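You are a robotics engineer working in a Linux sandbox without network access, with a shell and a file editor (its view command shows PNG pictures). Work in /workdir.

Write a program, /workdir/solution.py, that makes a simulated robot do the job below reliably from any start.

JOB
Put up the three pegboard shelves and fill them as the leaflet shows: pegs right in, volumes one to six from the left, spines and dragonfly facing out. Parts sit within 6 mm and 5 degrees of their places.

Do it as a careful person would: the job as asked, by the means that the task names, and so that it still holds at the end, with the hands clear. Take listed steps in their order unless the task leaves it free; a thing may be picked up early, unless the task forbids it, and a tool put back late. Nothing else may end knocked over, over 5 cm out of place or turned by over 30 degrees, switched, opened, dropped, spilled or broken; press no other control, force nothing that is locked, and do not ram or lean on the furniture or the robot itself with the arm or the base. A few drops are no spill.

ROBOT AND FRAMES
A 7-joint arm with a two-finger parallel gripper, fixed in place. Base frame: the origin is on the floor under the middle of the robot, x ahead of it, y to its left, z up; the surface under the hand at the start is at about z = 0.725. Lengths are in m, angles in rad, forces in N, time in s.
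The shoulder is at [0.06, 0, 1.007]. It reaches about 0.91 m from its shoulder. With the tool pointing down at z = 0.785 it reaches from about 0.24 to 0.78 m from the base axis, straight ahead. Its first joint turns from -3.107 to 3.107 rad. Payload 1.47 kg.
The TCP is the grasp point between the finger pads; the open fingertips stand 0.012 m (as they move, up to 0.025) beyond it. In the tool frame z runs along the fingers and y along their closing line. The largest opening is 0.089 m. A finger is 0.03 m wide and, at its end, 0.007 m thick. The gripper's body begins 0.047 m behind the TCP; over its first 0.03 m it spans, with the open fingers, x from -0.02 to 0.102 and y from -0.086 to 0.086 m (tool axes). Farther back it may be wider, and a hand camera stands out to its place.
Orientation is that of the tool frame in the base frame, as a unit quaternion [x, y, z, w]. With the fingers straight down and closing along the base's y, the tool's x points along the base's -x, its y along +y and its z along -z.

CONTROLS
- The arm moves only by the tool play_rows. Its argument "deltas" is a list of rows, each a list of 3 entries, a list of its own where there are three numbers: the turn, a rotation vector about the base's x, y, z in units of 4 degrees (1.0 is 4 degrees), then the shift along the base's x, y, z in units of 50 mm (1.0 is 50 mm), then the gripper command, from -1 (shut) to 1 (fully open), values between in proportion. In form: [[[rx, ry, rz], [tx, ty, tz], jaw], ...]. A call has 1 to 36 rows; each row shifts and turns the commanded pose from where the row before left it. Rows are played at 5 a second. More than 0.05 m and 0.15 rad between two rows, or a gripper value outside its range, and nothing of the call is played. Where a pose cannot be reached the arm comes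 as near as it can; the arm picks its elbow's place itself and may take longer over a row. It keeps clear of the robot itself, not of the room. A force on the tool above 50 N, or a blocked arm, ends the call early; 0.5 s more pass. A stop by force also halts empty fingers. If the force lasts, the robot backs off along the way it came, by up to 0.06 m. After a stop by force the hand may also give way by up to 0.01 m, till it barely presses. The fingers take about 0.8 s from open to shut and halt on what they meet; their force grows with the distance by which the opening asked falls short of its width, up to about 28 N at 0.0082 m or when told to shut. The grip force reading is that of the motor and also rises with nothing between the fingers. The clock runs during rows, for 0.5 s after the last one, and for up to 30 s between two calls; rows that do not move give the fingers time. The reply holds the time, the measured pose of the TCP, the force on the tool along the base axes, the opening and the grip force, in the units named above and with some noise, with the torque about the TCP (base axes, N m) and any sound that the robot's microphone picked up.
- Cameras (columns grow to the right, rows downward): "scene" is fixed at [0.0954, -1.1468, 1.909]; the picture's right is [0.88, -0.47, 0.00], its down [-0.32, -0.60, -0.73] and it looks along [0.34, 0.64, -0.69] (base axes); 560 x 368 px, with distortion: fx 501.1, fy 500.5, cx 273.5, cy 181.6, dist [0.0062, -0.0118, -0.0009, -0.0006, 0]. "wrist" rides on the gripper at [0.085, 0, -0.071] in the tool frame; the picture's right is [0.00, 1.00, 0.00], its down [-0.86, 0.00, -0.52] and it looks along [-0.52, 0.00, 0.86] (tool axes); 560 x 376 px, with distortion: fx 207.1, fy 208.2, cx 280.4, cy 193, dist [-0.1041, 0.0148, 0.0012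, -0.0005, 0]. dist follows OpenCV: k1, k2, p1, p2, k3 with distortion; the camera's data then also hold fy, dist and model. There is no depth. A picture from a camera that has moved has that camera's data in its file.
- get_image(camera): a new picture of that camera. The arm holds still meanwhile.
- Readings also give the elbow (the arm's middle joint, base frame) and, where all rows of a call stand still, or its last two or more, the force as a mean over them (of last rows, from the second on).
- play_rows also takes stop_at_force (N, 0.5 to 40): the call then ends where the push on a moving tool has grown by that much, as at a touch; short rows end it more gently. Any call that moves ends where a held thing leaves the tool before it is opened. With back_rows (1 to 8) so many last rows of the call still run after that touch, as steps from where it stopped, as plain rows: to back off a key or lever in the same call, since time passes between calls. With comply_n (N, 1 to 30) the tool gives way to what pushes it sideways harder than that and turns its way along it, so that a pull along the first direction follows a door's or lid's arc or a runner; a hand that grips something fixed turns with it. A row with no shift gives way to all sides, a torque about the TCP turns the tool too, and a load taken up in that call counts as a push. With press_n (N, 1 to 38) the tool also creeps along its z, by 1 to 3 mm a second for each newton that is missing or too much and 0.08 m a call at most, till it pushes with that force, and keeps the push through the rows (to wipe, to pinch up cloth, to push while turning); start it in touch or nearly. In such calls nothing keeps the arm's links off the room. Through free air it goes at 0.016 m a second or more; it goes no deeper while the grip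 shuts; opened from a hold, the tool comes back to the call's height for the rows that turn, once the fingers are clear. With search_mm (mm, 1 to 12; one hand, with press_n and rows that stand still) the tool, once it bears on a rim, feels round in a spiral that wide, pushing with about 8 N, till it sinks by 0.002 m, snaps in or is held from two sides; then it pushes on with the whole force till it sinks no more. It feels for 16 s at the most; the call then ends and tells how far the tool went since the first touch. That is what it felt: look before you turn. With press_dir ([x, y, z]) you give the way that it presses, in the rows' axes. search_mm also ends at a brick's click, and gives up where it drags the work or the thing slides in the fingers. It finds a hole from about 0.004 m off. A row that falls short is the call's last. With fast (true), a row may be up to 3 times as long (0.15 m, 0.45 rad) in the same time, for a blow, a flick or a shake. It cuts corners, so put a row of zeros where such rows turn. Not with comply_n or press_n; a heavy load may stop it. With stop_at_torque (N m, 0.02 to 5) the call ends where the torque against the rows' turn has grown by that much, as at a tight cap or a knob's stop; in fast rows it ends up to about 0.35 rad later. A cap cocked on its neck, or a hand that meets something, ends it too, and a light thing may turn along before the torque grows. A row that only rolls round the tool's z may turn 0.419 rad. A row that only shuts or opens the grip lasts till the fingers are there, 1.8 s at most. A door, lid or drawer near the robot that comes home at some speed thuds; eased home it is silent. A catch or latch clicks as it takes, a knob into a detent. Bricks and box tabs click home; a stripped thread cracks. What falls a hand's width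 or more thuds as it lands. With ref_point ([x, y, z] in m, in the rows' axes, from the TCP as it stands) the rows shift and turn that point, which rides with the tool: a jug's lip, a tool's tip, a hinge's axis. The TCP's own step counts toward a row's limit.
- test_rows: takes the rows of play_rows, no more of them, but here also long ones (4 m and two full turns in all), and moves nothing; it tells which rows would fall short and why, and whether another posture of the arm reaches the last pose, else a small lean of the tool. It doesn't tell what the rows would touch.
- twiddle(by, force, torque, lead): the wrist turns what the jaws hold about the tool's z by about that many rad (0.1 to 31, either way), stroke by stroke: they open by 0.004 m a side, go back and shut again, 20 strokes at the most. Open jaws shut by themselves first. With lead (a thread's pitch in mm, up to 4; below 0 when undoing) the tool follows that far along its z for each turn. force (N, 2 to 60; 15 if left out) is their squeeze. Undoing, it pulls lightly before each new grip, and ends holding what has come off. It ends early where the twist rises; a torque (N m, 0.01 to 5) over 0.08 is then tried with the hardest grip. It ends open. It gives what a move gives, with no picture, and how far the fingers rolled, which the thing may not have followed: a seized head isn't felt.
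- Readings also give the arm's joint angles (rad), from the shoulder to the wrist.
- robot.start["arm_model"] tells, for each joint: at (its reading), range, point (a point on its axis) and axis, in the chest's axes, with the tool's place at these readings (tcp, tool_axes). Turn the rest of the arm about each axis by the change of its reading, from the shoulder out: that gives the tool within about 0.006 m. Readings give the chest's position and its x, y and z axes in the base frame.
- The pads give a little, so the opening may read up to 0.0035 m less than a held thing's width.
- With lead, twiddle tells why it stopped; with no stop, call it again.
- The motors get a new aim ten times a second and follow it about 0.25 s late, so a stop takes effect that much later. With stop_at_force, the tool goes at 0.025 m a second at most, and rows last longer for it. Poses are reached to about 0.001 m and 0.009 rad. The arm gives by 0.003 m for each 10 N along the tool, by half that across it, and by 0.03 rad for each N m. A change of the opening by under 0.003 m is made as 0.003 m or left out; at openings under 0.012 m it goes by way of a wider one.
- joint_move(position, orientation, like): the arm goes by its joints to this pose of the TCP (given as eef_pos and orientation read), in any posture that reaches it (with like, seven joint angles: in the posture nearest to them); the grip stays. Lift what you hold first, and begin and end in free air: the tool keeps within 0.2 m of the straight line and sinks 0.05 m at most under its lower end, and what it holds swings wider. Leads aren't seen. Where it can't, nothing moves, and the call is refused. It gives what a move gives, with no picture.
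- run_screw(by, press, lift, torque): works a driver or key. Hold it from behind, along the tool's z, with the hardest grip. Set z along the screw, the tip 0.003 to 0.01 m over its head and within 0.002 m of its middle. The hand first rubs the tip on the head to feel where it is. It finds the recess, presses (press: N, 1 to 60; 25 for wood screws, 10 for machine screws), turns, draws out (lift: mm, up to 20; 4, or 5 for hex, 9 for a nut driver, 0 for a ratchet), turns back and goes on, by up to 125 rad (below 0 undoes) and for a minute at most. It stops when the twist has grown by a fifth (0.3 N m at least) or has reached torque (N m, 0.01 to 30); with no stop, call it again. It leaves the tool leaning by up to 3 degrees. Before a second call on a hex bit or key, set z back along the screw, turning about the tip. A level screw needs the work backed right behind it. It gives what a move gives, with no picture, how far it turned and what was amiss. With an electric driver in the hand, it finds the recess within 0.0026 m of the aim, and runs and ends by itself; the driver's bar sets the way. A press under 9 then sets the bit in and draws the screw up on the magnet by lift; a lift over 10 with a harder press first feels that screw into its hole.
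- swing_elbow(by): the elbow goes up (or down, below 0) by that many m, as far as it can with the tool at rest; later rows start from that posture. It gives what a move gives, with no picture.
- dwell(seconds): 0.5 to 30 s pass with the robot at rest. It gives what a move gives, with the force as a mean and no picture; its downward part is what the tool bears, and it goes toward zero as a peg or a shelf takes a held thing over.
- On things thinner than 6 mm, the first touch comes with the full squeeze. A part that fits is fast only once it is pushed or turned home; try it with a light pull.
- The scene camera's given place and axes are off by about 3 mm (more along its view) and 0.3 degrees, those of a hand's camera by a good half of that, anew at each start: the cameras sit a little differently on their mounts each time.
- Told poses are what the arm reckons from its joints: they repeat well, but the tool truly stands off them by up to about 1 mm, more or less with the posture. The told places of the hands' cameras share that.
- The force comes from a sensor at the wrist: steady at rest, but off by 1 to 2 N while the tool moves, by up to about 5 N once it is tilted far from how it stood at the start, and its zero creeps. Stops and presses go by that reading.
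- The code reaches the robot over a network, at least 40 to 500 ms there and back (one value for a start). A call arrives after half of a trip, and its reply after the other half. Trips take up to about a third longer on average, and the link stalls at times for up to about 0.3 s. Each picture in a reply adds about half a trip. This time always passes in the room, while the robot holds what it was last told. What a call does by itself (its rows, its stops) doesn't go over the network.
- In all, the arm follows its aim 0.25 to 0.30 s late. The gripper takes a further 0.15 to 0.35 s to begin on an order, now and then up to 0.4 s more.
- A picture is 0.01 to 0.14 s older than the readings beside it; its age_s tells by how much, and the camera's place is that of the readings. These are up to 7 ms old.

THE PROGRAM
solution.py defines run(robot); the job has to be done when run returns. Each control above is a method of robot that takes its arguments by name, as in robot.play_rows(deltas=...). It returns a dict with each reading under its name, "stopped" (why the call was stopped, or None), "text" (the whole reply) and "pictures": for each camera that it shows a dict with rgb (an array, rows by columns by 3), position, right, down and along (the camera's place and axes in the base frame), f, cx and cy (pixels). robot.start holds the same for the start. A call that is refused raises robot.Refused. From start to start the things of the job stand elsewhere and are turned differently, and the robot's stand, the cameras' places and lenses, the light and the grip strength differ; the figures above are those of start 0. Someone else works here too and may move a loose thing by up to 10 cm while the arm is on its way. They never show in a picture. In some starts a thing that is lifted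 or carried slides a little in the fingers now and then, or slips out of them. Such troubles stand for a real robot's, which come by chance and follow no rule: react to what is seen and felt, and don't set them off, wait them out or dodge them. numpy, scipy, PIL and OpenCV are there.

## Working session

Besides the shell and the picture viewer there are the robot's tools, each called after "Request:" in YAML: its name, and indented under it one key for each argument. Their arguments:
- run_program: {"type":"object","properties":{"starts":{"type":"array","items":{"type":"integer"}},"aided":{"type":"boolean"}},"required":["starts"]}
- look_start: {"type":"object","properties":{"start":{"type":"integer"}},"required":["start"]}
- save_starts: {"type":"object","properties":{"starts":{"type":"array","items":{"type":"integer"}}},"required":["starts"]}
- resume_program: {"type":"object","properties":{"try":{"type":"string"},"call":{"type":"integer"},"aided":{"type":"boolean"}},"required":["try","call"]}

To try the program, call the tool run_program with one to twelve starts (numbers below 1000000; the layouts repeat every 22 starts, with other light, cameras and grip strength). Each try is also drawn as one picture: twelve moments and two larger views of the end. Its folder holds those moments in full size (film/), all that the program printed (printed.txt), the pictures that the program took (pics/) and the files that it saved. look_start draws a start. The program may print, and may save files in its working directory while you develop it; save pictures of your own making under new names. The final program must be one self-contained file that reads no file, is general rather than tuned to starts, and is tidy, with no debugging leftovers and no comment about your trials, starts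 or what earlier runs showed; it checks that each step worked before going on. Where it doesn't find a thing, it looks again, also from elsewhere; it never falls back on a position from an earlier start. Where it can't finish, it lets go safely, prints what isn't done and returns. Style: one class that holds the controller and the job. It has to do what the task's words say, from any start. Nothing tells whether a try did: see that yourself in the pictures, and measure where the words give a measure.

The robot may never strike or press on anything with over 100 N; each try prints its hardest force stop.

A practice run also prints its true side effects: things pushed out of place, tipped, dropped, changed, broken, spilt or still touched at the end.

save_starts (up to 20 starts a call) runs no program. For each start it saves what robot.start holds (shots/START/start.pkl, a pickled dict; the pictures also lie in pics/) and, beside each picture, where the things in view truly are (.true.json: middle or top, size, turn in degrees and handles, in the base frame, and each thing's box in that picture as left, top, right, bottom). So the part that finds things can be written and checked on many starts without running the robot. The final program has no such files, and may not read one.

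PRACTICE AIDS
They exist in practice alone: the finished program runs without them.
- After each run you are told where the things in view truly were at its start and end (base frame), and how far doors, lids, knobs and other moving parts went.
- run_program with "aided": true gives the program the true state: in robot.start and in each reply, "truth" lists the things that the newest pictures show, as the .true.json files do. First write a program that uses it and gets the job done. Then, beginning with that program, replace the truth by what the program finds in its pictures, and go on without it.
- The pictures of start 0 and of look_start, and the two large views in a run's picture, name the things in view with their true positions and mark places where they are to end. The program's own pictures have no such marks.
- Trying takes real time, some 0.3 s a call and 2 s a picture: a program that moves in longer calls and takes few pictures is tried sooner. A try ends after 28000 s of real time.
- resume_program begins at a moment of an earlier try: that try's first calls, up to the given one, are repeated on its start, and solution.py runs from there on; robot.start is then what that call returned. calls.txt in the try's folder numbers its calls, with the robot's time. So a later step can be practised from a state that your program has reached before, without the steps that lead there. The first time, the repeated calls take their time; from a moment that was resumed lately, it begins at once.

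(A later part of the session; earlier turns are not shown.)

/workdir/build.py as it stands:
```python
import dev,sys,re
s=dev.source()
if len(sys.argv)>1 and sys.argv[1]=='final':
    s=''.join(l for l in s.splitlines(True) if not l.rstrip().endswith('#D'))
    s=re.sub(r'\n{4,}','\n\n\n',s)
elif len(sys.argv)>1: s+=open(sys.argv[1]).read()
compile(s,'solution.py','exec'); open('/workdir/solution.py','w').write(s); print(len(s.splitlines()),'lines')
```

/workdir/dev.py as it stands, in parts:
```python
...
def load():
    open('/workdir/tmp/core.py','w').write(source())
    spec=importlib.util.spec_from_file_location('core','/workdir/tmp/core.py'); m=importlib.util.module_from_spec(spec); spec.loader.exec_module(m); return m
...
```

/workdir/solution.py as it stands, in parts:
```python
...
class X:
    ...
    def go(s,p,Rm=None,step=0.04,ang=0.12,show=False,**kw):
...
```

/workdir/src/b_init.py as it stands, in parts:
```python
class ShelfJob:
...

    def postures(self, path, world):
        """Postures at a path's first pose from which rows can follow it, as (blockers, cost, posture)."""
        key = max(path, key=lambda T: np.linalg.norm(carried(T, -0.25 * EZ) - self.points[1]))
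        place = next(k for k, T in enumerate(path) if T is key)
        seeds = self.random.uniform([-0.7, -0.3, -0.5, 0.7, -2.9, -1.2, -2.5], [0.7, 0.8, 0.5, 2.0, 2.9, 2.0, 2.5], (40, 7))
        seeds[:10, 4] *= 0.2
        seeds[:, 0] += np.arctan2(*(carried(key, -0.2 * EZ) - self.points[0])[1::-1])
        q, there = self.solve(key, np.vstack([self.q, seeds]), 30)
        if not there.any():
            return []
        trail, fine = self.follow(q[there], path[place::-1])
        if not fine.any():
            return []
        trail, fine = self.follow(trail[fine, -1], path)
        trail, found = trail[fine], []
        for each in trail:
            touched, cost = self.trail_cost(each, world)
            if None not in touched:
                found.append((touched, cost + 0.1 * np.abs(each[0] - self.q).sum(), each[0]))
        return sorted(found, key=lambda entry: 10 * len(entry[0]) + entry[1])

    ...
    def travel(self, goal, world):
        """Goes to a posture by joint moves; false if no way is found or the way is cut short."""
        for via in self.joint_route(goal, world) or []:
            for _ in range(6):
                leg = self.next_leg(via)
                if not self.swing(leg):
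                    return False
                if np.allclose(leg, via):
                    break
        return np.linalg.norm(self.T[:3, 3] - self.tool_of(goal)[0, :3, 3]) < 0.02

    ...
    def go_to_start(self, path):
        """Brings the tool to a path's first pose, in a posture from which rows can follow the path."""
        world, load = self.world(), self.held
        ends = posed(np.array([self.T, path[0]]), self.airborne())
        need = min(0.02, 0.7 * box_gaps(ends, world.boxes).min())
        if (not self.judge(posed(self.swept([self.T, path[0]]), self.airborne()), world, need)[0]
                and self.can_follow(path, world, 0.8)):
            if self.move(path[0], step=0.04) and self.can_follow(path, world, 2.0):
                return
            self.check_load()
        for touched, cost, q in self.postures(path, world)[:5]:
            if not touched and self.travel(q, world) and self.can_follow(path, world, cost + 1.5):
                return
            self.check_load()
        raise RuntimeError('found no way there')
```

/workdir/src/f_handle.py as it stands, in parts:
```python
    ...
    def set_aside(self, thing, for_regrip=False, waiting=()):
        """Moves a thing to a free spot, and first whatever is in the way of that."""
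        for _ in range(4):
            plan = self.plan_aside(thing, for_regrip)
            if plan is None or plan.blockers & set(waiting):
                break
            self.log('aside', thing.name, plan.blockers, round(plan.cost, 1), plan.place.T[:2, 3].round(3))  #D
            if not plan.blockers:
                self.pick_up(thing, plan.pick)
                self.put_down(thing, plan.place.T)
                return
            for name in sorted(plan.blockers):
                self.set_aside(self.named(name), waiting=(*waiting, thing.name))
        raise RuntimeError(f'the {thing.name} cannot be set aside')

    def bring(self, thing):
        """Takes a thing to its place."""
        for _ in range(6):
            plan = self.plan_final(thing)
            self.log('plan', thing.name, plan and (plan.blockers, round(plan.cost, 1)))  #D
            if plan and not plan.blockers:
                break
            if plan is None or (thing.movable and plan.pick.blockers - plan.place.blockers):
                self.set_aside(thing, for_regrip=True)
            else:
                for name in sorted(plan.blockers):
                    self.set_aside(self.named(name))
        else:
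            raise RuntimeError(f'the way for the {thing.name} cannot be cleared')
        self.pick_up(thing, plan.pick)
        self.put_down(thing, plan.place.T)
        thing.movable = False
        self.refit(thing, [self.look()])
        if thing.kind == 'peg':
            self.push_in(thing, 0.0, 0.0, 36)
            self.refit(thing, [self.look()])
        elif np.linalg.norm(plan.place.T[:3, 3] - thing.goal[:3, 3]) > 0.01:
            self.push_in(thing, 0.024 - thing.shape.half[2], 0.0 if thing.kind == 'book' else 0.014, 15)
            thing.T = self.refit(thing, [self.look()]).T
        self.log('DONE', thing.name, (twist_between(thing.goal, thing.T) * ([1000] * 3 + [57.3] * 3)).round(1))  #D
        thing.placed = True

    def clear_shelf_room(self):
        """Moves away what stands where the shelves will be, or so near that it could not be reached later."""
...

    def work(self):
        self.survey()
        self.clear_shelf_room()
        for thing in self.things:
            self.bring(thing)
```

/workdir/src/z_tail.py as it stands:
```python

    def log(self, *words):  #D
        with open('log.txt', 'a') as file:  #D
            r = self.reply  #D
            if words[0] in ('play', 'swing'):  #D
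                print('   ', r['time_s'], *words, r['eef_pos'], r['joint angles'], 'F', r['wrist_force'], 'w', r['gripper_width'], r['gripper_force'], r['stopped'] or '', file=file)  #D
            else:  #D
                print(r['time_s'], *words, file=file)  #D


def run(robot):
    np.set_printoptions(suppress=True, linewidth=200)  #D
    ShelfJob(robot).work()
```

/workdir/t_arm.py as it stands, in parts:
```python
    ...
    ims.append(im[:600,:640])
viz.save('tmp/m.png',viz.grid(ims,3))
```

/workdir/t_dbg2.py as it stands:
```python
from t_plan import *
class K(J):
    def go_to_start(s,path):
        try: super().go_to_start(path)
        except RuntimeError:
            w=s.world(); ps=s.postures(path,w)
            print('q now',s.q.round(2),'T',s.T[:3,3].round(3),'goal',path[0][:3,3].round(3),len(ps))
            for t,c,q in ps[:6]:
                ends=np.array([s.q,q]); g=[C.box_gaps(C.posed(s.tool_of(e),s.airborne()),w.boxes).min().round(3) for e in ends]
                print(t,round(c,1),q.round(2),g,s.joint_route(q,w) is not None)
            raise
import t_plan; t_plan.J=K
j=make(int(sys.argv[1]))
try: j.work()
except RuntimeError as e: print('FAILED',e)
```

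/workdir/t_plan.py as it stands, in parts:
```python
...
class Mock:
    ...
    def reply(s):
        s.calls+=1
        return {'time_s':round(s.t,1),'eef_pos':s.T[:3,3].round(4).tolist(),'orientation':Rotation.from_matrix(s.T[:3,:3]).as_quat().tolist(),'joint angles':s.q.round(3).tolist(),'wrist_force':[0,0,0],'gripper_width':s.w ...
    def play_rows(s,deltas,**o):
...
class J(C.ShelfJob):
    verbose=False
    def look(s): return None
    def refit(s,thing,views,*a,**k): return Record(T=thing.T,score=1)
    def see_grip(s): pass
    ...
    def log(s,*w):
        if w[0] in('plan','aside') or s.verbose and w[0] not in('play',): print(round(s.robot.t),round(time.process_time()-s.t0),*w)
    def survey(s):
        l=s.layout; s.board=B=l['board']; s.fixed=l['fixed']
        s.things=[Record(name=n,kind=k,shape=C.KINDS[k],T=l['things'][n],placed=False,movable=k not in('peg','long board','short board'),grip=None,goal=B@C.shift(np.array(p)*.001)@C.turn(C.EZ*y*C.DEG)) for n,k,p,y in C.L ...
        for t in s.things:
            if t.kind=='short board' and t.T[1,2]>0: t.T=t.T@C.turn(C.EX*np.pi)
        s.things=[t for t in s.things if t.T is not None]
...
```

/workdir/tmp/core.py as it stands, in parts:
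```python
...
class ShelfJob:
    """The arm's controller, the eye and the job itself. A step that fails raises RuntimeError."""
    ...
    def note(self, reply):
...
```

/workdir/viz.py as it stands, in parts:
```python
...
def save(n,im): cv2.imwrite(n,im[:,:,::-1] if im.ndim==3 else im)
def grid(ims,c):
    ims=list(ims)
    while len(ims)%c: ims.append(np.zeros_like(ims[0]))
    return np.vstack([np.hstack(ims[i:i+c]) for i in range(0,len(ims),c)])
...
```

```bash
cd /workdir && python - <<'EOF'
p='src/b_init.py'; s=open(p).read()
s=s.replace("            for _ in range(6):\n                leg","            for _ in range(14):\n                leg")
open(p,'w').write(s)
EOF
timeout 500 python t_dbg2.py 0 2>&1 | tail -29
```

```text
0 0 aside left bookend set() 6.3 [ 0.427 -0.449]
33 1 aside volume 1 set() 2.1 [ 0.287 -0.589]
65 2 aside volume 2 set() 4.3 [ 0.287 -0.414]
103 4 aside plant set() 3.8 [ 0.462 -0.589]
132 4 plan peg 1 (set(), np.float64(4.9))
179 5 plan peg 2 (set(), np.float64(5.2))
226 5 plan peg 3 ({'volume 3'}, np.float64(17.9))
226 8 aside volume 3 set() 7.4 [ 0.392 -0.659]
264 8 plan peg 3 (set(), np.float64(7.0))
310 9 plan peg 4 (set(), np.float64(6.4))
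351 10 plan peg 5 (set(), np.float64(4.7))
394 11 plan peg 6 (set(), np.float64(4.2))
444 12 plan long board (set(), np.float64(5.6))
q now [-0.41  0.47 -0.3   1.54  0.53  0.86 -2.52] T [ 0.624 -0.369  0.972] goal [0.594 0.041 0.98 ] 3
set() 2.5 [ 0.43 -0.05 -0.31  2.62 -3.    1.01 -1.66] [np.float64(0.05), np.float64(0.05)] True
set() 2.5 [ 0.48 -0.05 -0.36  2.62 -3.    1.01 -1.66] [np.float64(0.05), np.float64(0.05)] True
set() 2.5 [ 0.26 -0.04 -0.14  2.62 -3.    1.01 -1.65] [np.float64(0.05), np.float64(0.05)] True
FAILED found no way there
```

```bash
cd /workdir && python - <<'EOF'
p='src/b_init.py'; s=open(p).read()
s=s.replace("def postures(self, path, world):","def postures(self, path, world, draws=40):")
s=s.replace("[0.7, 0.8, 0.5, 2.0, 2.9, 2.0, 2.5], (40, 7))\n        seeds[:10, 4]","[0.7, 0.8, 0.5, 2.0, 2.9, 2.0, 2.5],\n                                    (draws, 7))\n        seeds[::4, 4]")
s=s.replace("for touched, cost, q in self.postures(path, world)[:5]:","for touched, cost, q in self.postures(path, world, 240)[:8]:")
open(p,'w').write(s)
EOF
timeout 560 python t_plan.py 0 2>&1 | tail -29
```

```text
== layout 0
0 0 aside left bookend set() 6.3 [ 0.427 -0.449]
33 1 aside volume 1 set() 2.1 [ 0.287 -0.589]
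65 2 aside volume 2 set() 4.3 [ 0.287 -0.414]
103 5 aside plant set() 3.8 [ 0.462 -0.589]
132 5 plan peg 1 (set(), np.float64(5.0))
182 6 plan peg 2 (set(), np.float64(4.7))
228 7 plan peg 3 ({'volume 3'}, np.float64(17.0))
228 10 aside volume 3 set() 7.4 [ 0.392 -0.659]
265 11 plan peg 3 (set(), np.float64(6.7))
316 12 plan peg 4 (set(), np.float64(7.0))
359 13 plan peg 5 (set(), np.float64(5.1))
411 14 plan peg 6 (set(), np.float64(4.3))
464 16 plan long board (set(), np.float64(5.6))
495 17 plan left board ({'volume 5'}, np.float64(12.1))
495 17 aside volume 5 set() 4.7 [ 0.602 -0.449]
527 18 plan left board (set(), np.float64(1.2))
557 18 plan right board ({'frame'}, np.float64(11.8))
557 19 aside frame set() 7.1 [0.391 0.321]
589 20 plan right board (set(), np.float64(1.0))
621 20 plan left bookend (set(), np.float64(6.7))
663 21 plan volume 1 (set(), np.float64(2.0))
694 22 plan volume 2 (set(), np.float64(3.9))
737 22 plan volume 3 (set(), np.float64(4.3))
782 23 plan volume 4 (set(), np.float64(4.0))
822 24 plan volume 5 (set(), np.float64(4.2))
862 25 plan volume 6 None
FAILED the volume 6 cannot be set aside ['<module>', 'work', 'bring', 'set_aside']
```

```bash
cd /workdir && python - <<'EOF'
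p='src/f_handle.py'; s=open(p).read()
a=s.index('    def work(self):'); 
s=s[:a]+'''    def work(self):
        if not self.things:  #D
            self.survey()
        self.clear_shelf_room()
        for thing in self.things:
            if not thing.placed:
                self.bring(thing)
'''
s=s.replace('''        """Takes a thing to its place."""
''','''        """Takes a thing to its place."""
        self.checkpoint(thing.name)  #D
''').replace('''        """Moves a thing to a free spot, and first whatever is in the way of that."""
''','''        """Moves a thing to a free spot, and first whatever is in the way of that."""
        self.checkpoint('aside ' + thing.name)  #D
''')
open(p,'w').write(s)
open('src/y_dev.py','w').write('''    def log(self, *words):  #D
        with open('log.txt', 'a') as file:  #D
            r = self.reply  #D
            if words[0] in ('play', 'swing'):  #D
                print('   ', r['time_s'], *words, r['eef_pos'], r['joint angles'], 'F', r['wrist_force'], 'w', r['gripper_width'], r['gripper_force'], r['stopped'] or '', file=file)  #D
            else:  #D
                print(r['time_s'], *words, file=file)  #D
#D
    def checkpoint(self, label):  #D
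        import pickle  #D
        state = {k: v for k, v in self.__dict__.items() if k not in ('robot', 'masks', 'reply', 'last_view')}  #D
        with open('states.pkl', 'ab') as file:  #D
            pickle.dump((self.reply['time_s'], label, state), file)  #D
        self.log('CHECKPOINT', label)  #D
''')
open('src/z_tail.py','w').write('''

def run(robot):
    np.set_printoptions(suppress=True, linewidth=200)  #D
    ShelfJob(robot).work()
''')
p='t_plan.py'; s=open(p).read()
s=s.replace("    def look(s): return None","    def look(s): return None\n    def checkpoint(s,l): pass")
open(p,'w').write(s)
EOF
cat > resume.py <<'EOF'
"""python resume.py RUNFOLDER LABEL[#n] [extra code file]: builds solution.py that starts from a checkpoint; prints the call number"""
import sys,pickle,base64,re,subprocess,zlib
run,label=sys.argv[1:3]
n=0
if '#' in label: label,n=label.split('#'); n=int(n)
S=[]
with open(f'runs/{run}/states.pkl','rb') as f:
    while True:
        try: S.append(pickle.load(f))
        except EOFError: break
t,_,state=[x for x in S if x[1]==label][n]
for th in state['things']: th.shape=None
blob=base64.b64encode(zlib.compress(pickle.dumps(state))).decode()
extra=open(sys.argv[3]).read() if len(sys.argv)>3 else 'def go(job):\n    job.work()\n'
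open('tmp/tail.py','w').write(f'''

{extra}

def run(robot):
    import pickle, base64, zlib
    np.set_printoptions(suppress=True, linewidth=200)
    job = ShelfJob.__new__(ShelfJob)
    job.__dict__.update(pickle.loads(zlib.decompress(base64.b64decode({blob!r}))))
    job.robot, job.masks = robot, {{}}
    for thing in job.things:
        thing.shape = KINDS[thing.kind]
    job.note(robot.play_rows(deltas=[job.row()]))
    go(job)
''')
subprocess.run(['python','build.py','tmp/tail.py'])
print('time',t)
lines=open(f'runs/{run}/calls.txt').read().splitlines()
for l in lines:
    m=re.findall(r'[\d.]+',l)
    if len(m)>1 and any(abs(float(x)-t)<4 for x in m[1:3] if re.fullmatch(r'\d+\.\d+',x)): print(l[:100])
EOF
head -5 runs/008_start0/calls.txt; python build.py
```

```text
1 4.5 s joint_move
2 4.6 s get_image
3 7.7 s play_rows
4 7.8 s get_image
5 10.9 s play_rows
1427 lines
```

Request:
run_program:
  starts: [0]

```text
start 0: the program crashed; ended at 918 s after 591 calls; force stops 0; side effects: none; picture: runs/009_start0/film.png
truly, at the start (base frame, m): oak peg middle [0.55, 0.108, 0.746], turned -90.0 degrees; oak peg middle [0.55, 0.062, 0.746], turned -90.0 degrees; short walnut board middle [0.54, -0.225, 0.783], turned 0.0 degrees; oak peg middle [0.55, 0.012, 0.746], turned -90.0 degrees; oak peg middle [0.55, -0.038, 0.746], turned -90.0 degrees; long walnut board middle [0.66, -0.33, 0.783], turned -90.0 degrees; oak peg middle [0.55, -0.088, 0.746], turned -90.0 degrees; oak peg middle [0.55, -0.142, 0.746], turned -90.0 degrees; short walnut board middle [0.54, -0.295, 0.783], turned 0.0 degrees; blue pocket volume middle [0.635, 0.259, 0.79], turned -91.0 degrees; green pocket volume middle [0.75, 0.36, 0.79], turned -71.0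 degrees; red pocket volume middle [0.597, 0.164, 0.79], turned -87.0 degrees; cream pocket volume middle [0.568, 0.312, 0.79], turned -102.0 degrees; teal pocket volume middle [0.545, 0.208, 0.79], turned -88.0 degrees; brown pocket volume middle [0.625, 0.412, 0.79], turned -99.0 degrees; small black bookend middle [0.467, 0.432, 0.765], turned -43.0 degrees
truly, at the end (base frame, m): oak peg middle [0.777, 0.279, 0.888], turned -88.0 degrees; oak peg middle [0.777, 0.199, 0.888], turned -89.0 degrees; short walnut board middle [0.742, 0.238, 0.9], turned 91.0 degrees; oak peg middle [0.708, 0.114, 0.739], turned -91.0 degrees; oak peg middle [0.776, -0.118, 0.808], turned -92.0 degrees; long walnut board middle [0.518, -0.059, 0.756], turned 111.0 degrees; oak peg middle [0.777, -0.201, 0.968], turned -89.0 degrees; oak peg middle [0.777, -0.28, 0.968], turned -89.0 degrees; short walnut board middle [0.762, -0.241, 0.98], turned 90.0 degrees; blue pocket volume middle [0.741, 0.163, 0.749], turned 88.0 degrees; green pocket volume middle [0.642, -0.031, 0.747], turned -180.0 degrees; red pocket volume middle [0.356, -0.589, 0.79], turned -153.0 degrees; cream pocket volume middle [0.568, 0.312, 0.79], turned -102.0 degrees; teal pocket volume middle [0.602, -0.451, 0.79], turned -130.0 degrees; brown pocket volume middle [0.625, 0.412, 0.79], turned -99.0 degrees; small black bookend middle [0.467, 0.432, 0.765], turned -43.0 degrees
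Traceback (most recent call last):
  File "solution.py", line 1427, in run
    ShelfJob(robot).work()
    ~~~~~~~~~~~~~~~~~~~~^^
  File "solution.py", line 1407, in work
    self.bring(thing)
    ~~~~~~~~~~^^^^^^^
  File "solution.py", line 1373, in bring
    self.set_aside(thing, for_regrip=True)
    ~~~~~~~~~~~~~~^^^^^^^^^^^^^^^^^^^^^^^^
  File "solution.py", line 1362, in set_aside
    raise RuntimeError(f'the {thing.name} cannot be set aside')
RuntimeError: the volume 3 cannot be set aside
```

```bash
cd /workdir && grep -v '^    ' runs/009_start0/log.txt | grep -v CHECK | cut -c1-190
```

```text
56.5 pegboard [0.8166 0.0008 0.7263] 0.002537240028744505 [ 0.0003 -0.0018 -0.003  -0.001  -0.0002 -0.0006] [-0.00408459  0.00407887  0.00000572]
56.5 cover [0.626 0.414] [-1.03 -1.27 -1.45] [0.65 0.42 0.41 0.2  0.76 0.13]
56.5 cover [0.751 0.363] [-1.49 -1.15 -1.31] [0.44 0.15 0.68 0.25 0.48 0.4 ]
56.5 cover [0.599 0.165] [-1.04 -1.69 -1.71] [0.73 0.56 0.22 0.38 0.91 0.12]
56.5 cover [0.636 0.26 ] [-1.57 -1.37 -1.02] [0.25 0.31 0.73 0.36 0.43 0.52]
56.5 cover [0.546 0.209] [-1.6  -1.14 -1.07] [0.31 0.2  0.79 0.36 0.36 0.53]
56.5 cover [0.569 0.313] [-0.52 -0.56 -0.64] [0.6  0.38 0.59 0.02 0.71 0.32]
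56.5 found volume 6 [0.6257 0.4144 0.79  ] -8.8 0.65
56.5 found volume 2 [0.7514 0.3626 0.79  ] 20.0 0.59
56.5 found volume 3 [0.5986 0.1646 0.79  ] 2.5 0.58
56.5 found volume 1 [0.6359 0.2602 0.79  ] -1.5 0.58
56.5 found volume 5 [0.5465 0.2089 0.79  ] 2.5 0.55
56.5 found volume 4 [0.5687 0.3129 0.79  ] -12.0 0.45
56.5 found long board [ 0.6629 -0.3298  0.7835] -179.8 0.53
56.5 found left board [ 0.5422 -0.2249  0.7835] -89.9 0.54
56.5 found right board [ 0.5426 -0.2949  0.7835] -89.9 0.44
56.5 found peg 1 [0.5517 0.109  0.746 ] -179.9 0.5
56.5 found peg 2 [0.5516 0.0624 0.746 ] -179.9 0.48
56.5 found peg 3 [0.5519 0.0119 0.746 ] -179.8 0.51
56.5 found peg 4 [ 0.5521 -0.0381  0.746 ] -179.9 0.47
56.5 found peg 5 [ 0.5519 -0.0882  0.746 ] -179.9 0.51
56.5 found peg 6 [ 0.5521 -0.1415  0.746 ] -180.0 0.49
56.5 found vase [0.403  0.1897 0.7725] 0.0 0.44
56.5 found plant [ 0.7012 -0.0461  0.765 ] 0.0 0.43
56.5 found left bookend [0.7276 0.1757 0.765 ] -84.5 0.56
56.5 found right bookend [0.4672 0.4335 0.765 ] -133.6 0.57
56.5 found frame [ 0.532  -0.3538  0.769 ] 152.6 0.63
56.5 aside left bookend set() 5.2 [ 0.428 -0.45 ]
74.6 refit left bookend [-1.7  0.1  0.   0.   0.   0.7] 0.47 54 [0.04 0.04 0.16]
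99.3 grip left bookend [-0.9  1.1 -2.1  0.5  0.4  0. ] 0.53 47 [0.04 0.04 0.05]
104.6 released off [ 0.2  0.3 -0.2 -0.   0.  -0.1]
107.7 aside volume 1 set() 1.6 [ 0.288 -0.451]
115.6 refit volume 1 [-0.1 -0.4  0.   0.   0.  -0.1] 0.46 78 [0.04 0.02 0.07]
140.2 grip volume 1 [-5.5 11.  -3.7 -0.  -0.   0. ] 0.5 65 [0.07 0.06 0.15]
144.7 released off [-0.6  0.2 -0.3 -0.1  0.1 -0.3]
147.8 aside volume 2 set() 2.8 [ 0.288 -0.626]
154.7 refit volume 2 [-0.4 -1.2  0.   0.   0.  -0.7] 0.5 78 [0.04 0.03 0.08]
175.2 refused it found no way there; nothing moved
181.1 grip volume 2 [-0.   0.   0.8 -1.6 -0.6  0. ] 0.49 46 [0.07 0.03 0.09]
185.4 released off [-0.5 -1.2 -0.  -0.4 -0.  -0.4]
188.5 aside plant set() 3.7 [ 0.463 -0.59 ]
194.4 refit plant [1.1 4.4 0.  0.  0.  0. ] 0.42 55 [0.05 0.05]
220.6 grip plant [-0.   0.   3.3 -6.7 -4.6 -0. ] 0.32 14 [0.21 0.13 0.71]
225.1 released off [-0.5  0.2 -0.1  0.1 -0.1 -0.1]
228.2 plan peg 1 (set(), np.float64(4.9))
233.9 refit peg 1 [ 0.5  0.7  0.   0.   0.  -0.1] 0.47 68 [0.05 0.04 0.08]
250.9 refused it found no way there; nothing moved
250.9 refused it found no way there; nothing moved
250.9 refused it found no way there; nothing moved
256.1 grip peg 1 [ 23.2   0.1 -17.5  -0.   13.3   0. ] 0.24 44 [0.32 0.1  0.44]
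260.2 peg depth 8.803492764104938
263.1 peg depth 36.20349276410503
265.6 released off [ 0.2  0.7 -0.7 -0.1  0.4  0.2]
270.5 refit peg 1 [-1.6 -1.3  0.   0.  -0.   0.3] 0.42 52 [0.04 0.03 0.07]
278.4 pushed [-0.2  1.8  0.8 -0.  -0.   0.4]
281.1 refit peg 1 [-2.7 -0.8  0.   0.  -0.  -0.3] 0.5 54 [0.07 0.05 0.1 ]
281.1 DONE peg 1 [-0.   0.7 -0.7 -0.1  0.4  0.2]
281.1 plan peg 2 (set(), np.float64(5.0))
287.5 refit peg 2 [ 0.3 -0.4  0.   0.   0.  -0.1] 0.43 68 [0.06 0.04 0.08]
309.6 grip peg 2 [13.7  0.  -1.5 -0.  13.5  0.1] 0.36 29 [0.31 0.38 0.44]
313.8 peg depth 9.400513779588028
316.4 peg depth 36.300513779588066
318.9 released off [ 0.3  0.5 -1.4  0.3  0.1  0.4]
322.8 refit peg 2 [ 0.4 -0.2  0.   0.   0.  -0. ] 0.46 52 [0.04 0.03 0.07]
329.7 pushed [-0.2  1.8 -0.1  0.1 -0.4 -0.1]
332.6 refit peg 2 [-1.1  0.2  0.  -0.   0.  -0.8] 0.59 54 [0.06 0.05 0.1 ]
332.6 DONE peg 2 [-0.   0.5 -1.4  0.3  0.1  0.4]
332.6 plan peg 3 ({'volume 3'}, np.float64(17.9))
332.6 aside volume 3 set() 4.8 [ 0.358 -0.59 ]
340.6 refit volume 3 [-0.2 -0.1  0.   0.   0.  -0.2] 0.46 78 [0.05 0.02 0.08]
366.4 grip volume 3 [-0.8  1.5  4.4  1.2  0.6  0. ] 0.42 22 [0.11 0.14 0.05]
371.4 released off [0.2 0.9 0.6 0.4 0.2 0.1]
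374.9 plan peg 3 (set(), np.float64(5.7))
381.8 refit peg 3 [ 1.1 -1.1  0.   0.   0.   0.5] 0.39 68 [0.05 0.04 0.08]
404.8 grip peg 3 [ 11.6  -0.  -10.   -0.    8.1  -0.1] 0.26 45 [0.2  0.17 0.42]
408.5 peg depth 0.9975347950711111
425.8 search time_s: 425.8
eef_pos: [0.7282, 0.1269, 0.824]
orientation: [0.944, -0.002, 0.331, -0.003]
wrist_force: [-8.4, -0.5, -5.7]
mean force: [-7.37, 0.85, -1.75]
moment: [-0.12, 0.34, -0.19]
gripper_width: 0.0189
gripper_force: 28.0
joint angles: [-0.579, 0.883, 0.906, 1.766, -1.71, 0.555, 1.36]
elbow: [0.289, -0.101, 1.1682]
joints allow a turn about the tool's z of: [1.745, -4.363]
the tool went since the first touch: [0.0013, 0.0067, 0.0004]
chest position: [-0.0002, -0.0001, 1.0071]
chest axes: [[1.0, 0.0, 0.0001], [0.0, 1.0, 0.0], [-0.0001, 0.0, 1.0]]
429.0 peg depth 33.59753479507107
431.5 released off [-2.7  7.4 -2.2  0.3  1.4 -0. ]
435.4 refit peg 3 [-1.6 -6.2  0.   0.  -0.  -1.1] 0.26 42 [0.13 0.04 0.1 ]
442.7 pushed [ 3.8  0.6  0.3  0.1 -0.1  0.2]
445.7 refit peg 3 [-8.  -4.2  0.   0.   0.  -1.6] 0.26 56 [0.2  0.09 0.15]
445.7 DONE peg 3 [-0.   7.4 -2.2  0.3  1.4 -0. ]
445.7 plan peg 4 (set(), np.float64(6.8))
445.7 refused it found no way there; nothing moved
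445.7 refused it found no way there; nothing moved
445.7 refused it found no way there; nothing moved
451.4 refit peg 4 [-0.6 -1.3  0.   0.   0.   0.2] 0.43 69 [0.05 0.04 0.08]
474.6 grip peg 4 [ 2.   0.  -1.3 -0.   1.1  0. ] 0.39 30 [0.19 0.29 0.38]
478.2 peg depth -0.5114021584795907
490.0 search time_s: 490.0
eef_pos: [0.7626, -0.1186, 0.8224]
orientation: [0.948, 0.006, 0.318, -0.003]
wrist_force: [0.4, 0.3, -1.4]
mean force: [-6.49, 1.58, -1.39]
moment: [-0.08, -0.01, -0.11]
gripper_width: 0.0189
gripper_force: 28.5
joint angles: [0.513, 0.955, -0.871, 1.614, 1.587, 0.579, -1.204]
elbow: [0.3049, 0.0919, 1.1489]
joints allow a turn about the tool's z of: [4.189, -1.745]
the tool went since the first touch: [0.0366, 0.0009, -0.0016]
chest position: [-0.0001, -0.0001, 1.0071]
chest axes: [[1.0, 0.0, 0.0], [0.0, 1.0, 0.0], [0.0, 0.0, 1.0]]
stopped in row 6: it sank and bears again, or is held from two sides; the commanded pose is now the measured one
490.9 peg depth 36.28859784152046
493.4 released off [-0.5  0.7 -2.7  0.2  3.2  0.7]
497.2 refit peg 4 [-0.3 -0.6  0.  -0.  -0.   0.1] 0.54 52 [0.03 0.03 0.07]
505.0 pushed [ 0.1 -1.3  0.1  0.1 -0.  -0.2]
508.0 refit peg 4 [-2.3 -0.2  0.   0.   0.  -1.1] 0.6 54 [0.06 0.05 0.1 ]
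508.0 DONE peg 4 [-0.   0.7 -2.7  0.2  3.2  0.7]
508.0 plan peg 5 (set(), np.float64(4.5))
508.0 refused it found no way there; nothing moved
512.5 refit peg 5 [0.3 0.1 0.  0.  0.  0.2] 0.47 68 [0.06 0.04 0.07]
532.7 grip peg 5 [ 0.8 -0.  -2.   0.  -0.9  0. ] 0.37 29 [0.25 0.33 0.44]
536.8 peg depth 9.185618857003497
539.4 peg depth 35.98561885700343
541.9 released off [-0.1  0.2 -0.5 -0.1  0.2  0.1]
545.6 refit peg 5 [-0.9 -1.4  0.  -0.  -0.   1.5] 0.48 52 [0.03 0.03 0.07]
553.4 pushed [-0.3 -0.3  0.   0.  -0.2 -0.1]
556.2 refit peg 5 [-2.  -2.1  0.  -0.  -0.   1.5] 0.58 53 [0.06 0.05 0.1 ]
556.2 DONE peg 5 [-0.   0.2 -0.5 -0.1  0.2  0.1]
556.2 plan peg 6 (set(), np.float64(3.3))
560.6 refit peg 6 [ 0.2  2.   0.   0.   0.  -1.5] 0.38 68 [0.06 0.04 0.09]
584.3 grip peg 6 [ 0.2  0.   0.8 -0.   0.9  0. ] 0.43 28 [0.22 0.3  0.39]
588.4 peg depth 9.382639872486521
591.0 peg depth 36.48263987248654
593.5 released off [ 0.5  0.5 -1.1  0.3  0.1  0.4]
597.6 refit peg 6 [-0.2 -1.   0.   0.   0.  -0.4] 0.48 52 [0.04 0.03 0.07]
605.5 pushed [-0.1 -1.7 -0.2 -0.5 -0.   0. ]
609.0 refit peg 6 [-1.3 -0.7  0.   0.  -0.   0.1] 0.48 53 [0.06 0.05 0.1 ]
609.0 DONE peg 6 [-0.   0.5 -1.1  0.3  0.1  0.4]
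609.0 plan long board (set(), np.float64(5.6))
615.1 refit long board [ 0.4  1.   0.   0.   0.  -0.1] 0.55 108 [0.02 0.13 0.02]
641.4 grip long board [ -8.2 -17.2  -0.    0.   -0.   -0.1] 0.15 40 [0.57 0.07 0.14]
644.9 released off [-0.5  0.2  4.5  0.1  0.   0.2]
647.4 refit long board [ 12.8  69.1   0.   -0.   -0.  -11.9] 0.17 101 [0.48 0.23 0.24]
647.4 DONE long board [-0.5  0.2  4.5  0.1  0.   0.2]
647.4 plan left board ({'volume 5'}, np.float64(12.1))
647.4 aside volume 5 set() 4.8 [ 0.603 -0.45 ]
655.9 refit volume 5 [-0.4  0.2  0.   0.   0.   0.1] 0.49 78 [0.04 0.02 0.08]
677.9 grip volume 5 [-0.1  0.1  3.5 -0.8 -1.  -0. ] 0.48 46 [0.08 0.03 0.11]
682.3 released off [ 0.4 -0.3  0.7 -0.5 -0.1  0. ]
685.8 plan left board (set(), np.float64(1.2))
690.8 refit left board [-0.6  0.4  0.  -0.  -0.   0.4] 0.52 56 [0.07 0.02 0.05]
716.1 grip left board [-11.6   4.1   0.    0.   -0.   -8.6] 0.14 50 [0.06 0.07 0.09]
719.3 released off [-0.3  0.7  4.5 -0.2 -0.2  0.1]
722.6 refit left board [-1.7  7.1  0.  -0.  -0.  -2.4] 0.06 73 [0.28 0.19 0.32]
722.6 DONE left board [-0.3  0.7  4.5 -0.2 -0.2  0.1]
722.6 plan right board ({'frame'}, np.float64(11.8))
722.6 aside frame set() 7.1 [0.391 0.32 ]
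730.4 refit frame [0.4 0.8 0.  0.  0.  0.2] 0.58 46 [0.03 0.04 0.12]
754.4 grip frame [-0.5  0.5  1.2  0.5  0.5  0. ] 0.37 41 [0.05 0.04 0.04]
758.1 released off [ 0.8 -0.1 -0.8  0.1 -0.  -0.1]
761.2 plan right board (set(), np.float64(1.0))
767.4 refit right board [-0.5  1.5  0.  -0.  -0.   0.3] 0.46 111 [0.05 0.02 0.03]
790.1 grip right board [11.4  0.9 -0.  -0.  -0.  -0.8] 0.17 92 [0.03 0.07 0.03]
794.6 released off [-0.   0.9  0.   0.2  0.   0.3]
797.1 refit right board [10.5  3.9  0.   0.  -0.  15.4] 0.13 52 [0.31 0.27 0.51]
797.1 DONE right board [-0.   0.9  0.   0.2  0.   0.3]
797.1 plan left bookend (set(), np.float64(3.7))
803.3 refit left bookend [ 0.1 -1.1  0.   0.   0.   0.4] 0.5 60 [0.04 0.06 0.2 ]
825.6 grip left bookend [-3.3 -0.  -1.  -0.   4.7  0. ] 0.36 26 [0.05 0.08 0.12]
830.0 released off [ 0.2  0.3 -2.1 -0.3  0.1  0.2]
833.7 refit left bookend [2.4 9.3 0.  0.  0.  0.9] 0.08 61 [0.28 0.11 0.44]
833.7 DONE left bookend [0.2 0.3 0.  0.  0.  0.2]
833.7 plan volume 1 (set(), np.float64(2.0))
840.9 refit volume 1 [0.5 0.3 0.  0.  0.  0. ] 0.55 78 [0.03 0.05 0.08]
862.0 grip volume 1 [  6.   -0.1 -11.2  -0.   -1.3   0. ] 0.37 60 [0.17 0.16 0.32]
865.2 released off [ 0.1 -0.2 -2.4  0.   0.5  0.2]
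868.5 refit volume 1 [5.1 2.6 0.  0.  0.  1.6] 0.08 93 [0.05 0.07 0.18]
868.5 DONE volume 1 [ 0.1 -0.2  0.   0.   0.   0.2]
868.5 plan volume 2 (set(), np.float64(3.3))
875.0 refit volume 2 [ 0.3  1.4  0.   0.   0.  -0.5] 0.44 78 [0.03 0.05 0.09]
897.5 grip volume 2 [-5.3 -0.   8.3 -0.   1.   0. ] 0.42 48 [0.11 0.07 0.23]
901.6 released off [ 0.4 -0.2 -2.6 -0.  -0.1  0.3]
904.7 refit volume 2 [ 3.4  8.2  0.   0.   0.  -2.8] 0.08 80 [0.08 0.04 0.13]
914.7 pushed [ 0.2  0.7  1.1 -0.1  0.2 -0. ]
917.5 refit volume 2 [-8.5  0.4  0.   0.   0.   1.5] 0.06 101 [0.09 0.07 0.25]
917.5 DONE volume 2 [-8.5  0.2  0.   0.   0.   1.8]
917.5 plan volume 3 None
```

View /workdir/runs/009_start0/film.png

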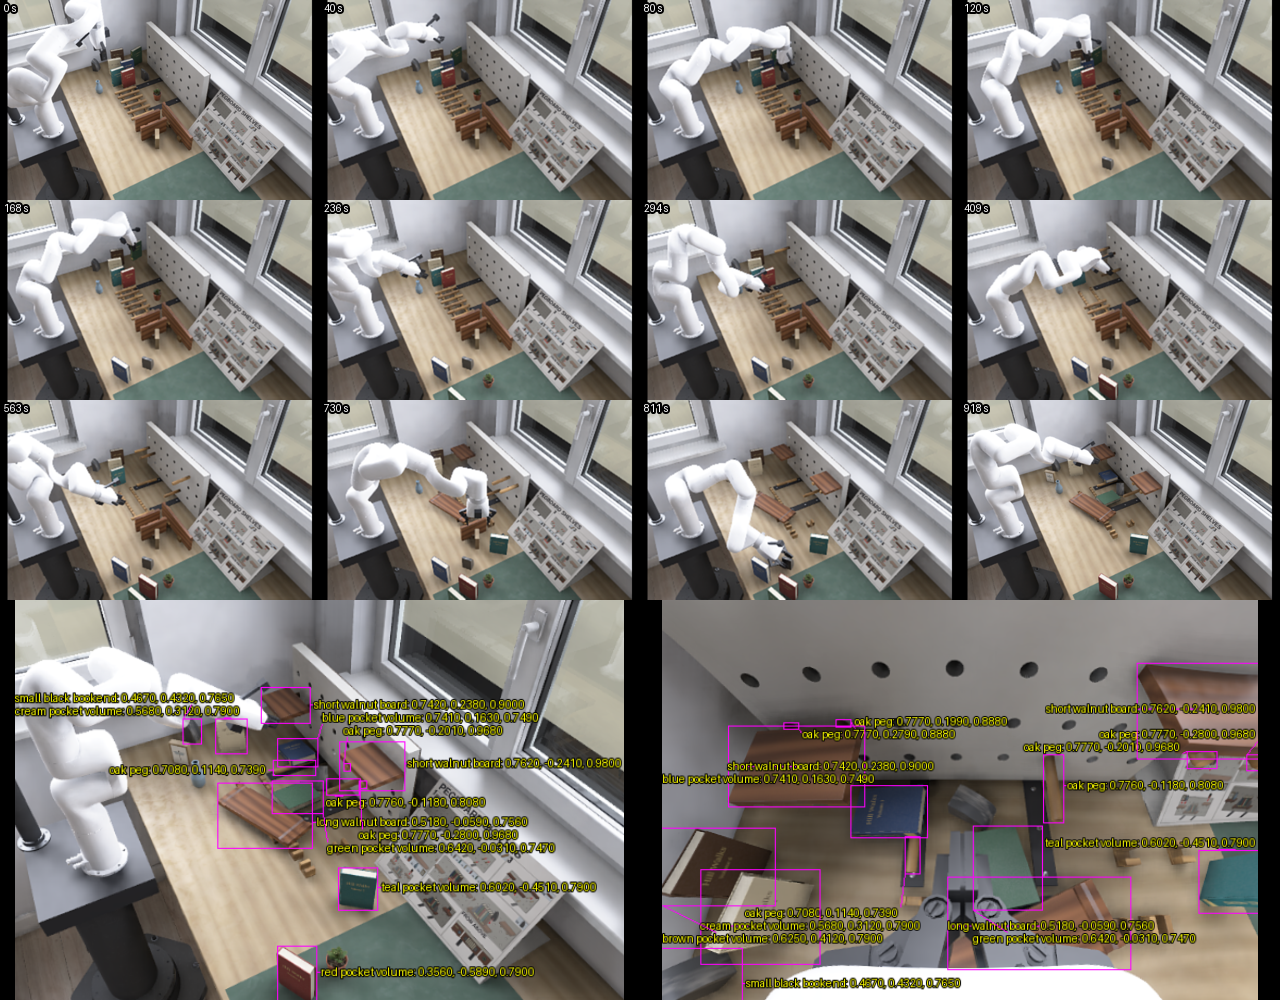

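```bash
cd /workdir && awk '$1>=228 && $1<=282' runs/009_start0/log.txt | sed -E 's/\[(-?[0-9.]+, ){6}-?[0-9.]+\]//; s/like \[[^]]*\]//' | cut -c1-170; grep get_image runs/009_start0/calls.txt | awk '{printf "%d:%s ", NR, $2}'; ls runs/009_start0/pics | head -4
```

```text
    228.2 play 6 {} [0.4604, -0.5855, 0.9298]  F [-1.7, 0.0, -1.6] w 0.0637 0.1 
228.2 CHECKPOINT peg 1
228.2 plan peg 1 (set(), np.float64(4.9))
    230.5 swing  off 0.06 [0.6039, -0.2823, 1.1912]  F [-0.7, 0.3, -1.2] w 0.0637 0.0 
    232.4 swing  off 0.04 [0.4201, 0.109, 0.9302]  F [0.3, 0.8, -0.8] w 0.0637 0.1 
    233.9 play 1 {} [0.4204, 0.1088, 0.9303]  F [0.2, 0.8, -0.9] w 0.0889 0.2 
233.9 refit peg 1 [ 0.5  0.7  0.   0.   0.  -0.1] 0.47 68 [0.05 0.04 0.08]
    235.9 play 1 {} [0.4204, 0.1088, 0.9303]  F [0.1, 0.8, -0.9] w 0.0353 0.1 
    237.3 play 3 {} [0.5351, 0.1095, 0.9122]  F [0.0, 0.8, -0.9] w 0.0353 0.1 
    238.7 play 4 {} [0.5344, 0.1098, 0.8089]  F [0.5, 1.0, -0.9] w 0.0353 0.0 
    239.6 play 1 {} [0.536, 0.1098, 0.8088]  F [0.3, 0.7, -0.6] w 0.0353 0.0 
    242.2 play 9 {'stop_at_force': 8} [0.5352, 0.1098, 0.7596]  F [0.2, 0.9, -0.7] w 0.0353 0.0 
    243.0 play 1 {} [0.5351, 0.1098, 0.7598]  F [0.2, 0.9, -0.7] w 0.0353 0.0 
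    243.9 play 1 {} [0.5346, 0.1089, 0.759]  F [0.3, 0.9, -0.4] w 0.0353 0.0 
    245.3 play 1 {} [0.535, 0.1098, 0.7586]  F [0.3, 0.8, -0.9] w 0.0189 27.4 
    246.3 play 2 {} [0.535, 0.1098, 0.7586]  F [0.4, 0.8, -0.9] w 0.0189 27.8 
    248.2 play 6 {} [0.535, 0.1087, 0.8085]  F [0.3, 1.2, -1.1] w 0.0189 28.0 
    249.6 play 4 {} [0.535, 0.1104, 0.9129]  F [0.2, 0.7, -1.0] w 0.0189 28.6 
    250.9 play 3 {} [0.5352, 0.1105, 0.9125]  F [0.4, 0.9, -1.1] w 0.0189 27.6 
250.9 refused it found no way there; nothing moved
250.9 refused it found no way there; nothing moved
250.9 refused it found no way there; nothing moved
    253.2 swing  off 0.03 [0.6794, 0.1494, 1.0586]  F [0.5, 1.2, -0.3] w 0.0189 27.6 
    254.8 swing  off 0.02 [0.6219, 0.2799, 0.9303]  F [0.6, 0.5, -0.8] w 0.0189 27.7 
    256.1 play 3 {} [0.705, 0.2812, 0.9044]  F [0.8, 1.1, -1.2] w 0.0189 27.6 
256.1 grip peg 1 [ 23.2   0.1 -17.5  -0.   13.3   0. ] 0.24 44 [0.32 0.1  0.44]
    257.1 play 1 {} [0.7202, 0.2805, 0.9036]  F [0.1, 0.8, -1.0] w 0.0189 27.8 
    258.0 play 1 {} [0.7208, 0.2808, 0.9045]  F [0.3, 1.0, -1.2] w 0.0189 28.2 
    260.2 play 8 {'stop_at_force': 8} [0.7342, 0.2812, 0.904]  F [-0.9, 2.6, -3.3] w 0.0189 27.7 
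260.2 peg depth 8.803492764104938
    263.1 play 11 {'stop_at_force': 25} [0.7616, 0.2814, 0.9037]  F [-8.5, 2.1, -2.6] w 0.0189 28.2 
263.1 peg depth 36.20349276410503
    264.3 play 3 {} [0.7616, 0.2814, 0.9037]  F [-8.2, 2.2, -2.5] w 0.0189 28.2 
    265.6 play 3 {} [0.7617, 0.2814, 0.9037]  F [-8.2, 2.3, -2.4] w 0.0189 28.0 
265.6 released off [ 0.2  0.7 -0.7 -0.1  0.4  0.2]
    268.3 play 1 {} [0.7617, 0.2814, 0.9039]  F [0.3, 1.1, -0.8] w 0.0325 0.1 
    270.5 play 4 {} [0.6743, 0.2805, 0.9652]  F [0.5, 1.0, -0.4] w 0.0325 0.0 
270.5 refit peg 1 [-1.6 -1.3  0.   0.  -0.   0.3] 0.42 52 [0.04 0.03 0.07]
    273.2 play 1 {} [0.674, 0.2796, 0.965]  F [0.5, 1.1, -0.4] w 0.0 22.0 
    274.3 play 2 {} [0.6259, 0.2808, 0.983]  F [0.9, 1.1, -0.6] w 0.0 22.8 
    275.8 play 4 {} [0.6641, 0.2815, 0.8927]  F [0.6, 1.1, -0.1] w 0.0 23.2 
    276.6 play 1 {} [0.664, 0.2814, 0.8925]  F [0.6, 1.1, -0.4] w 0.0 22.3 
    278.4 play 6 {'stop_at_force': 36} [0.6753, 0.283, 0.8937]  F [-9.3, 1.0, 1.7] w 0.0 22.1 
278.4 pushed [-0.2  1.8  0.8 -0.  -0.   0.4]
    279.3 play 1 {} [0.6589, 0.2783, 0.8929]  F [0.7, 1.0, -0.9] w 0.0 22.5 
    281.1 play 6 {} [0.5857, 0.2816, 1.0425]  F [0.5, 1.4, -0.6] w 0.0 22.2 
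281.1 refit peg 1 [-2.7 -0.8  0.   0.  -0.  -0.3] 0.5 54 [0.07 0.05 0.1 ]
281.1 DONE peg 1 [-0.   0.7 -0.7 -0.1  0.4  0.2]
281.1 CHECKPOINT peg 2
281.1 plan peg 2 (set(), np.float64(5.0))
1:3.9 2:7.2 3:11.8 4:16.3 5:21.6 6:24.2 7:27.0 8:29.6 9:31.8 10:36.7 11:42.8 12:44.7 13:46.5 14:48.3 15:49.9 16:52.3 17:54.8 18:56.6 19:74.7 20:99.4 21:115.7 22:140.3 23:154.8 24:181.2 25:194.5 26:220.7 27:234.0 28:256.2 29:270.6 30:281.2 31:287.6 32:309.6 33:322.9 34:332.7 35:340.7 36:366.5 37:381.9 38:404.9 39:435.4 40:445.8 41:451.5 42:474.7 43:497.3 44:508.1 45:512.6 46:532.8 47:545.7 48:556.3 49:560.7 50:584.4 51:597.7 52:609.0 53:615.2 54:641.5 55:647.5 56:655.9 57:677.9 58:690.9 59:716.2 60:722.7 61:730.5 62:754.5 63:767.5 64:790.2 65:797.1 66:803.4 67:825.7 68:833.8 69:841.0 70:862.1 71:868.5 72:875.1 73:897.6 74:904.8 75:917.6 000_scene.json
000_scene.png
000_wrist.json
000_wrist.png
```

```bash
cd /workdir && cat > mont.py <<'EOF'
"""python mont.py RUN cols t1 t2 ... [crop=x0,x1,y0,y1] [k=scale]: wrist pictures nearest to the given times"""
import sys,glob,viz,cv2,numpy as np
run='runs/'+sys.argv[1]; c=int(sys.argv[2])
fs=sorted(glob.glob(run+'/pics/*.png')); fs=[f for f in fs if '/000_' not in f]
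ts=np.array([float(l.split()[1]) for l in open(run+'/calls.txt') if 'get_image' in l])[-len(fs):]
o=dict(a.split('=') for a in sys.argv[3:] if '=' in a); ims=[]
for t in [float(a) for a in sys.argv[3:] if '=' not in a]:
    f=fs[np.abs(ts-t).argmin()]; im=cv2.imread(f)[:,:,::-1].copy(); im=cv2.resize(im,(560,376))
    if 'crop' in o: x0,x1,y0,y1=map(int,o['crop'].split(',')); im=im[y0:y1,x0:x1]
    k=float(o.get('k',1)); im=cv2.resize(im,None,fx=k,fy=k,interpolation=cv2.INTER_CUBIC if k>1 else cv2.INTER_AREA)
    cv2.putText(im,f.split('/')[-1][:3]+' %d'%t,(5,15),0,0.5,(255,0,0),1); ims.append(im)
viz.save('tmp/m.png',viz.grid(ims,c))
EOF
python mont.py 009_start0 4 256.2 309.6 404.9 474.7 532.8 584.4 270.6 281.2 crop=140,420,40,376; ls runs/009_start0/pics | sed -n 55,58p
```

```text
159_wrist.json
159_wrist.png
169_wrist.json
169_wrist.png
```

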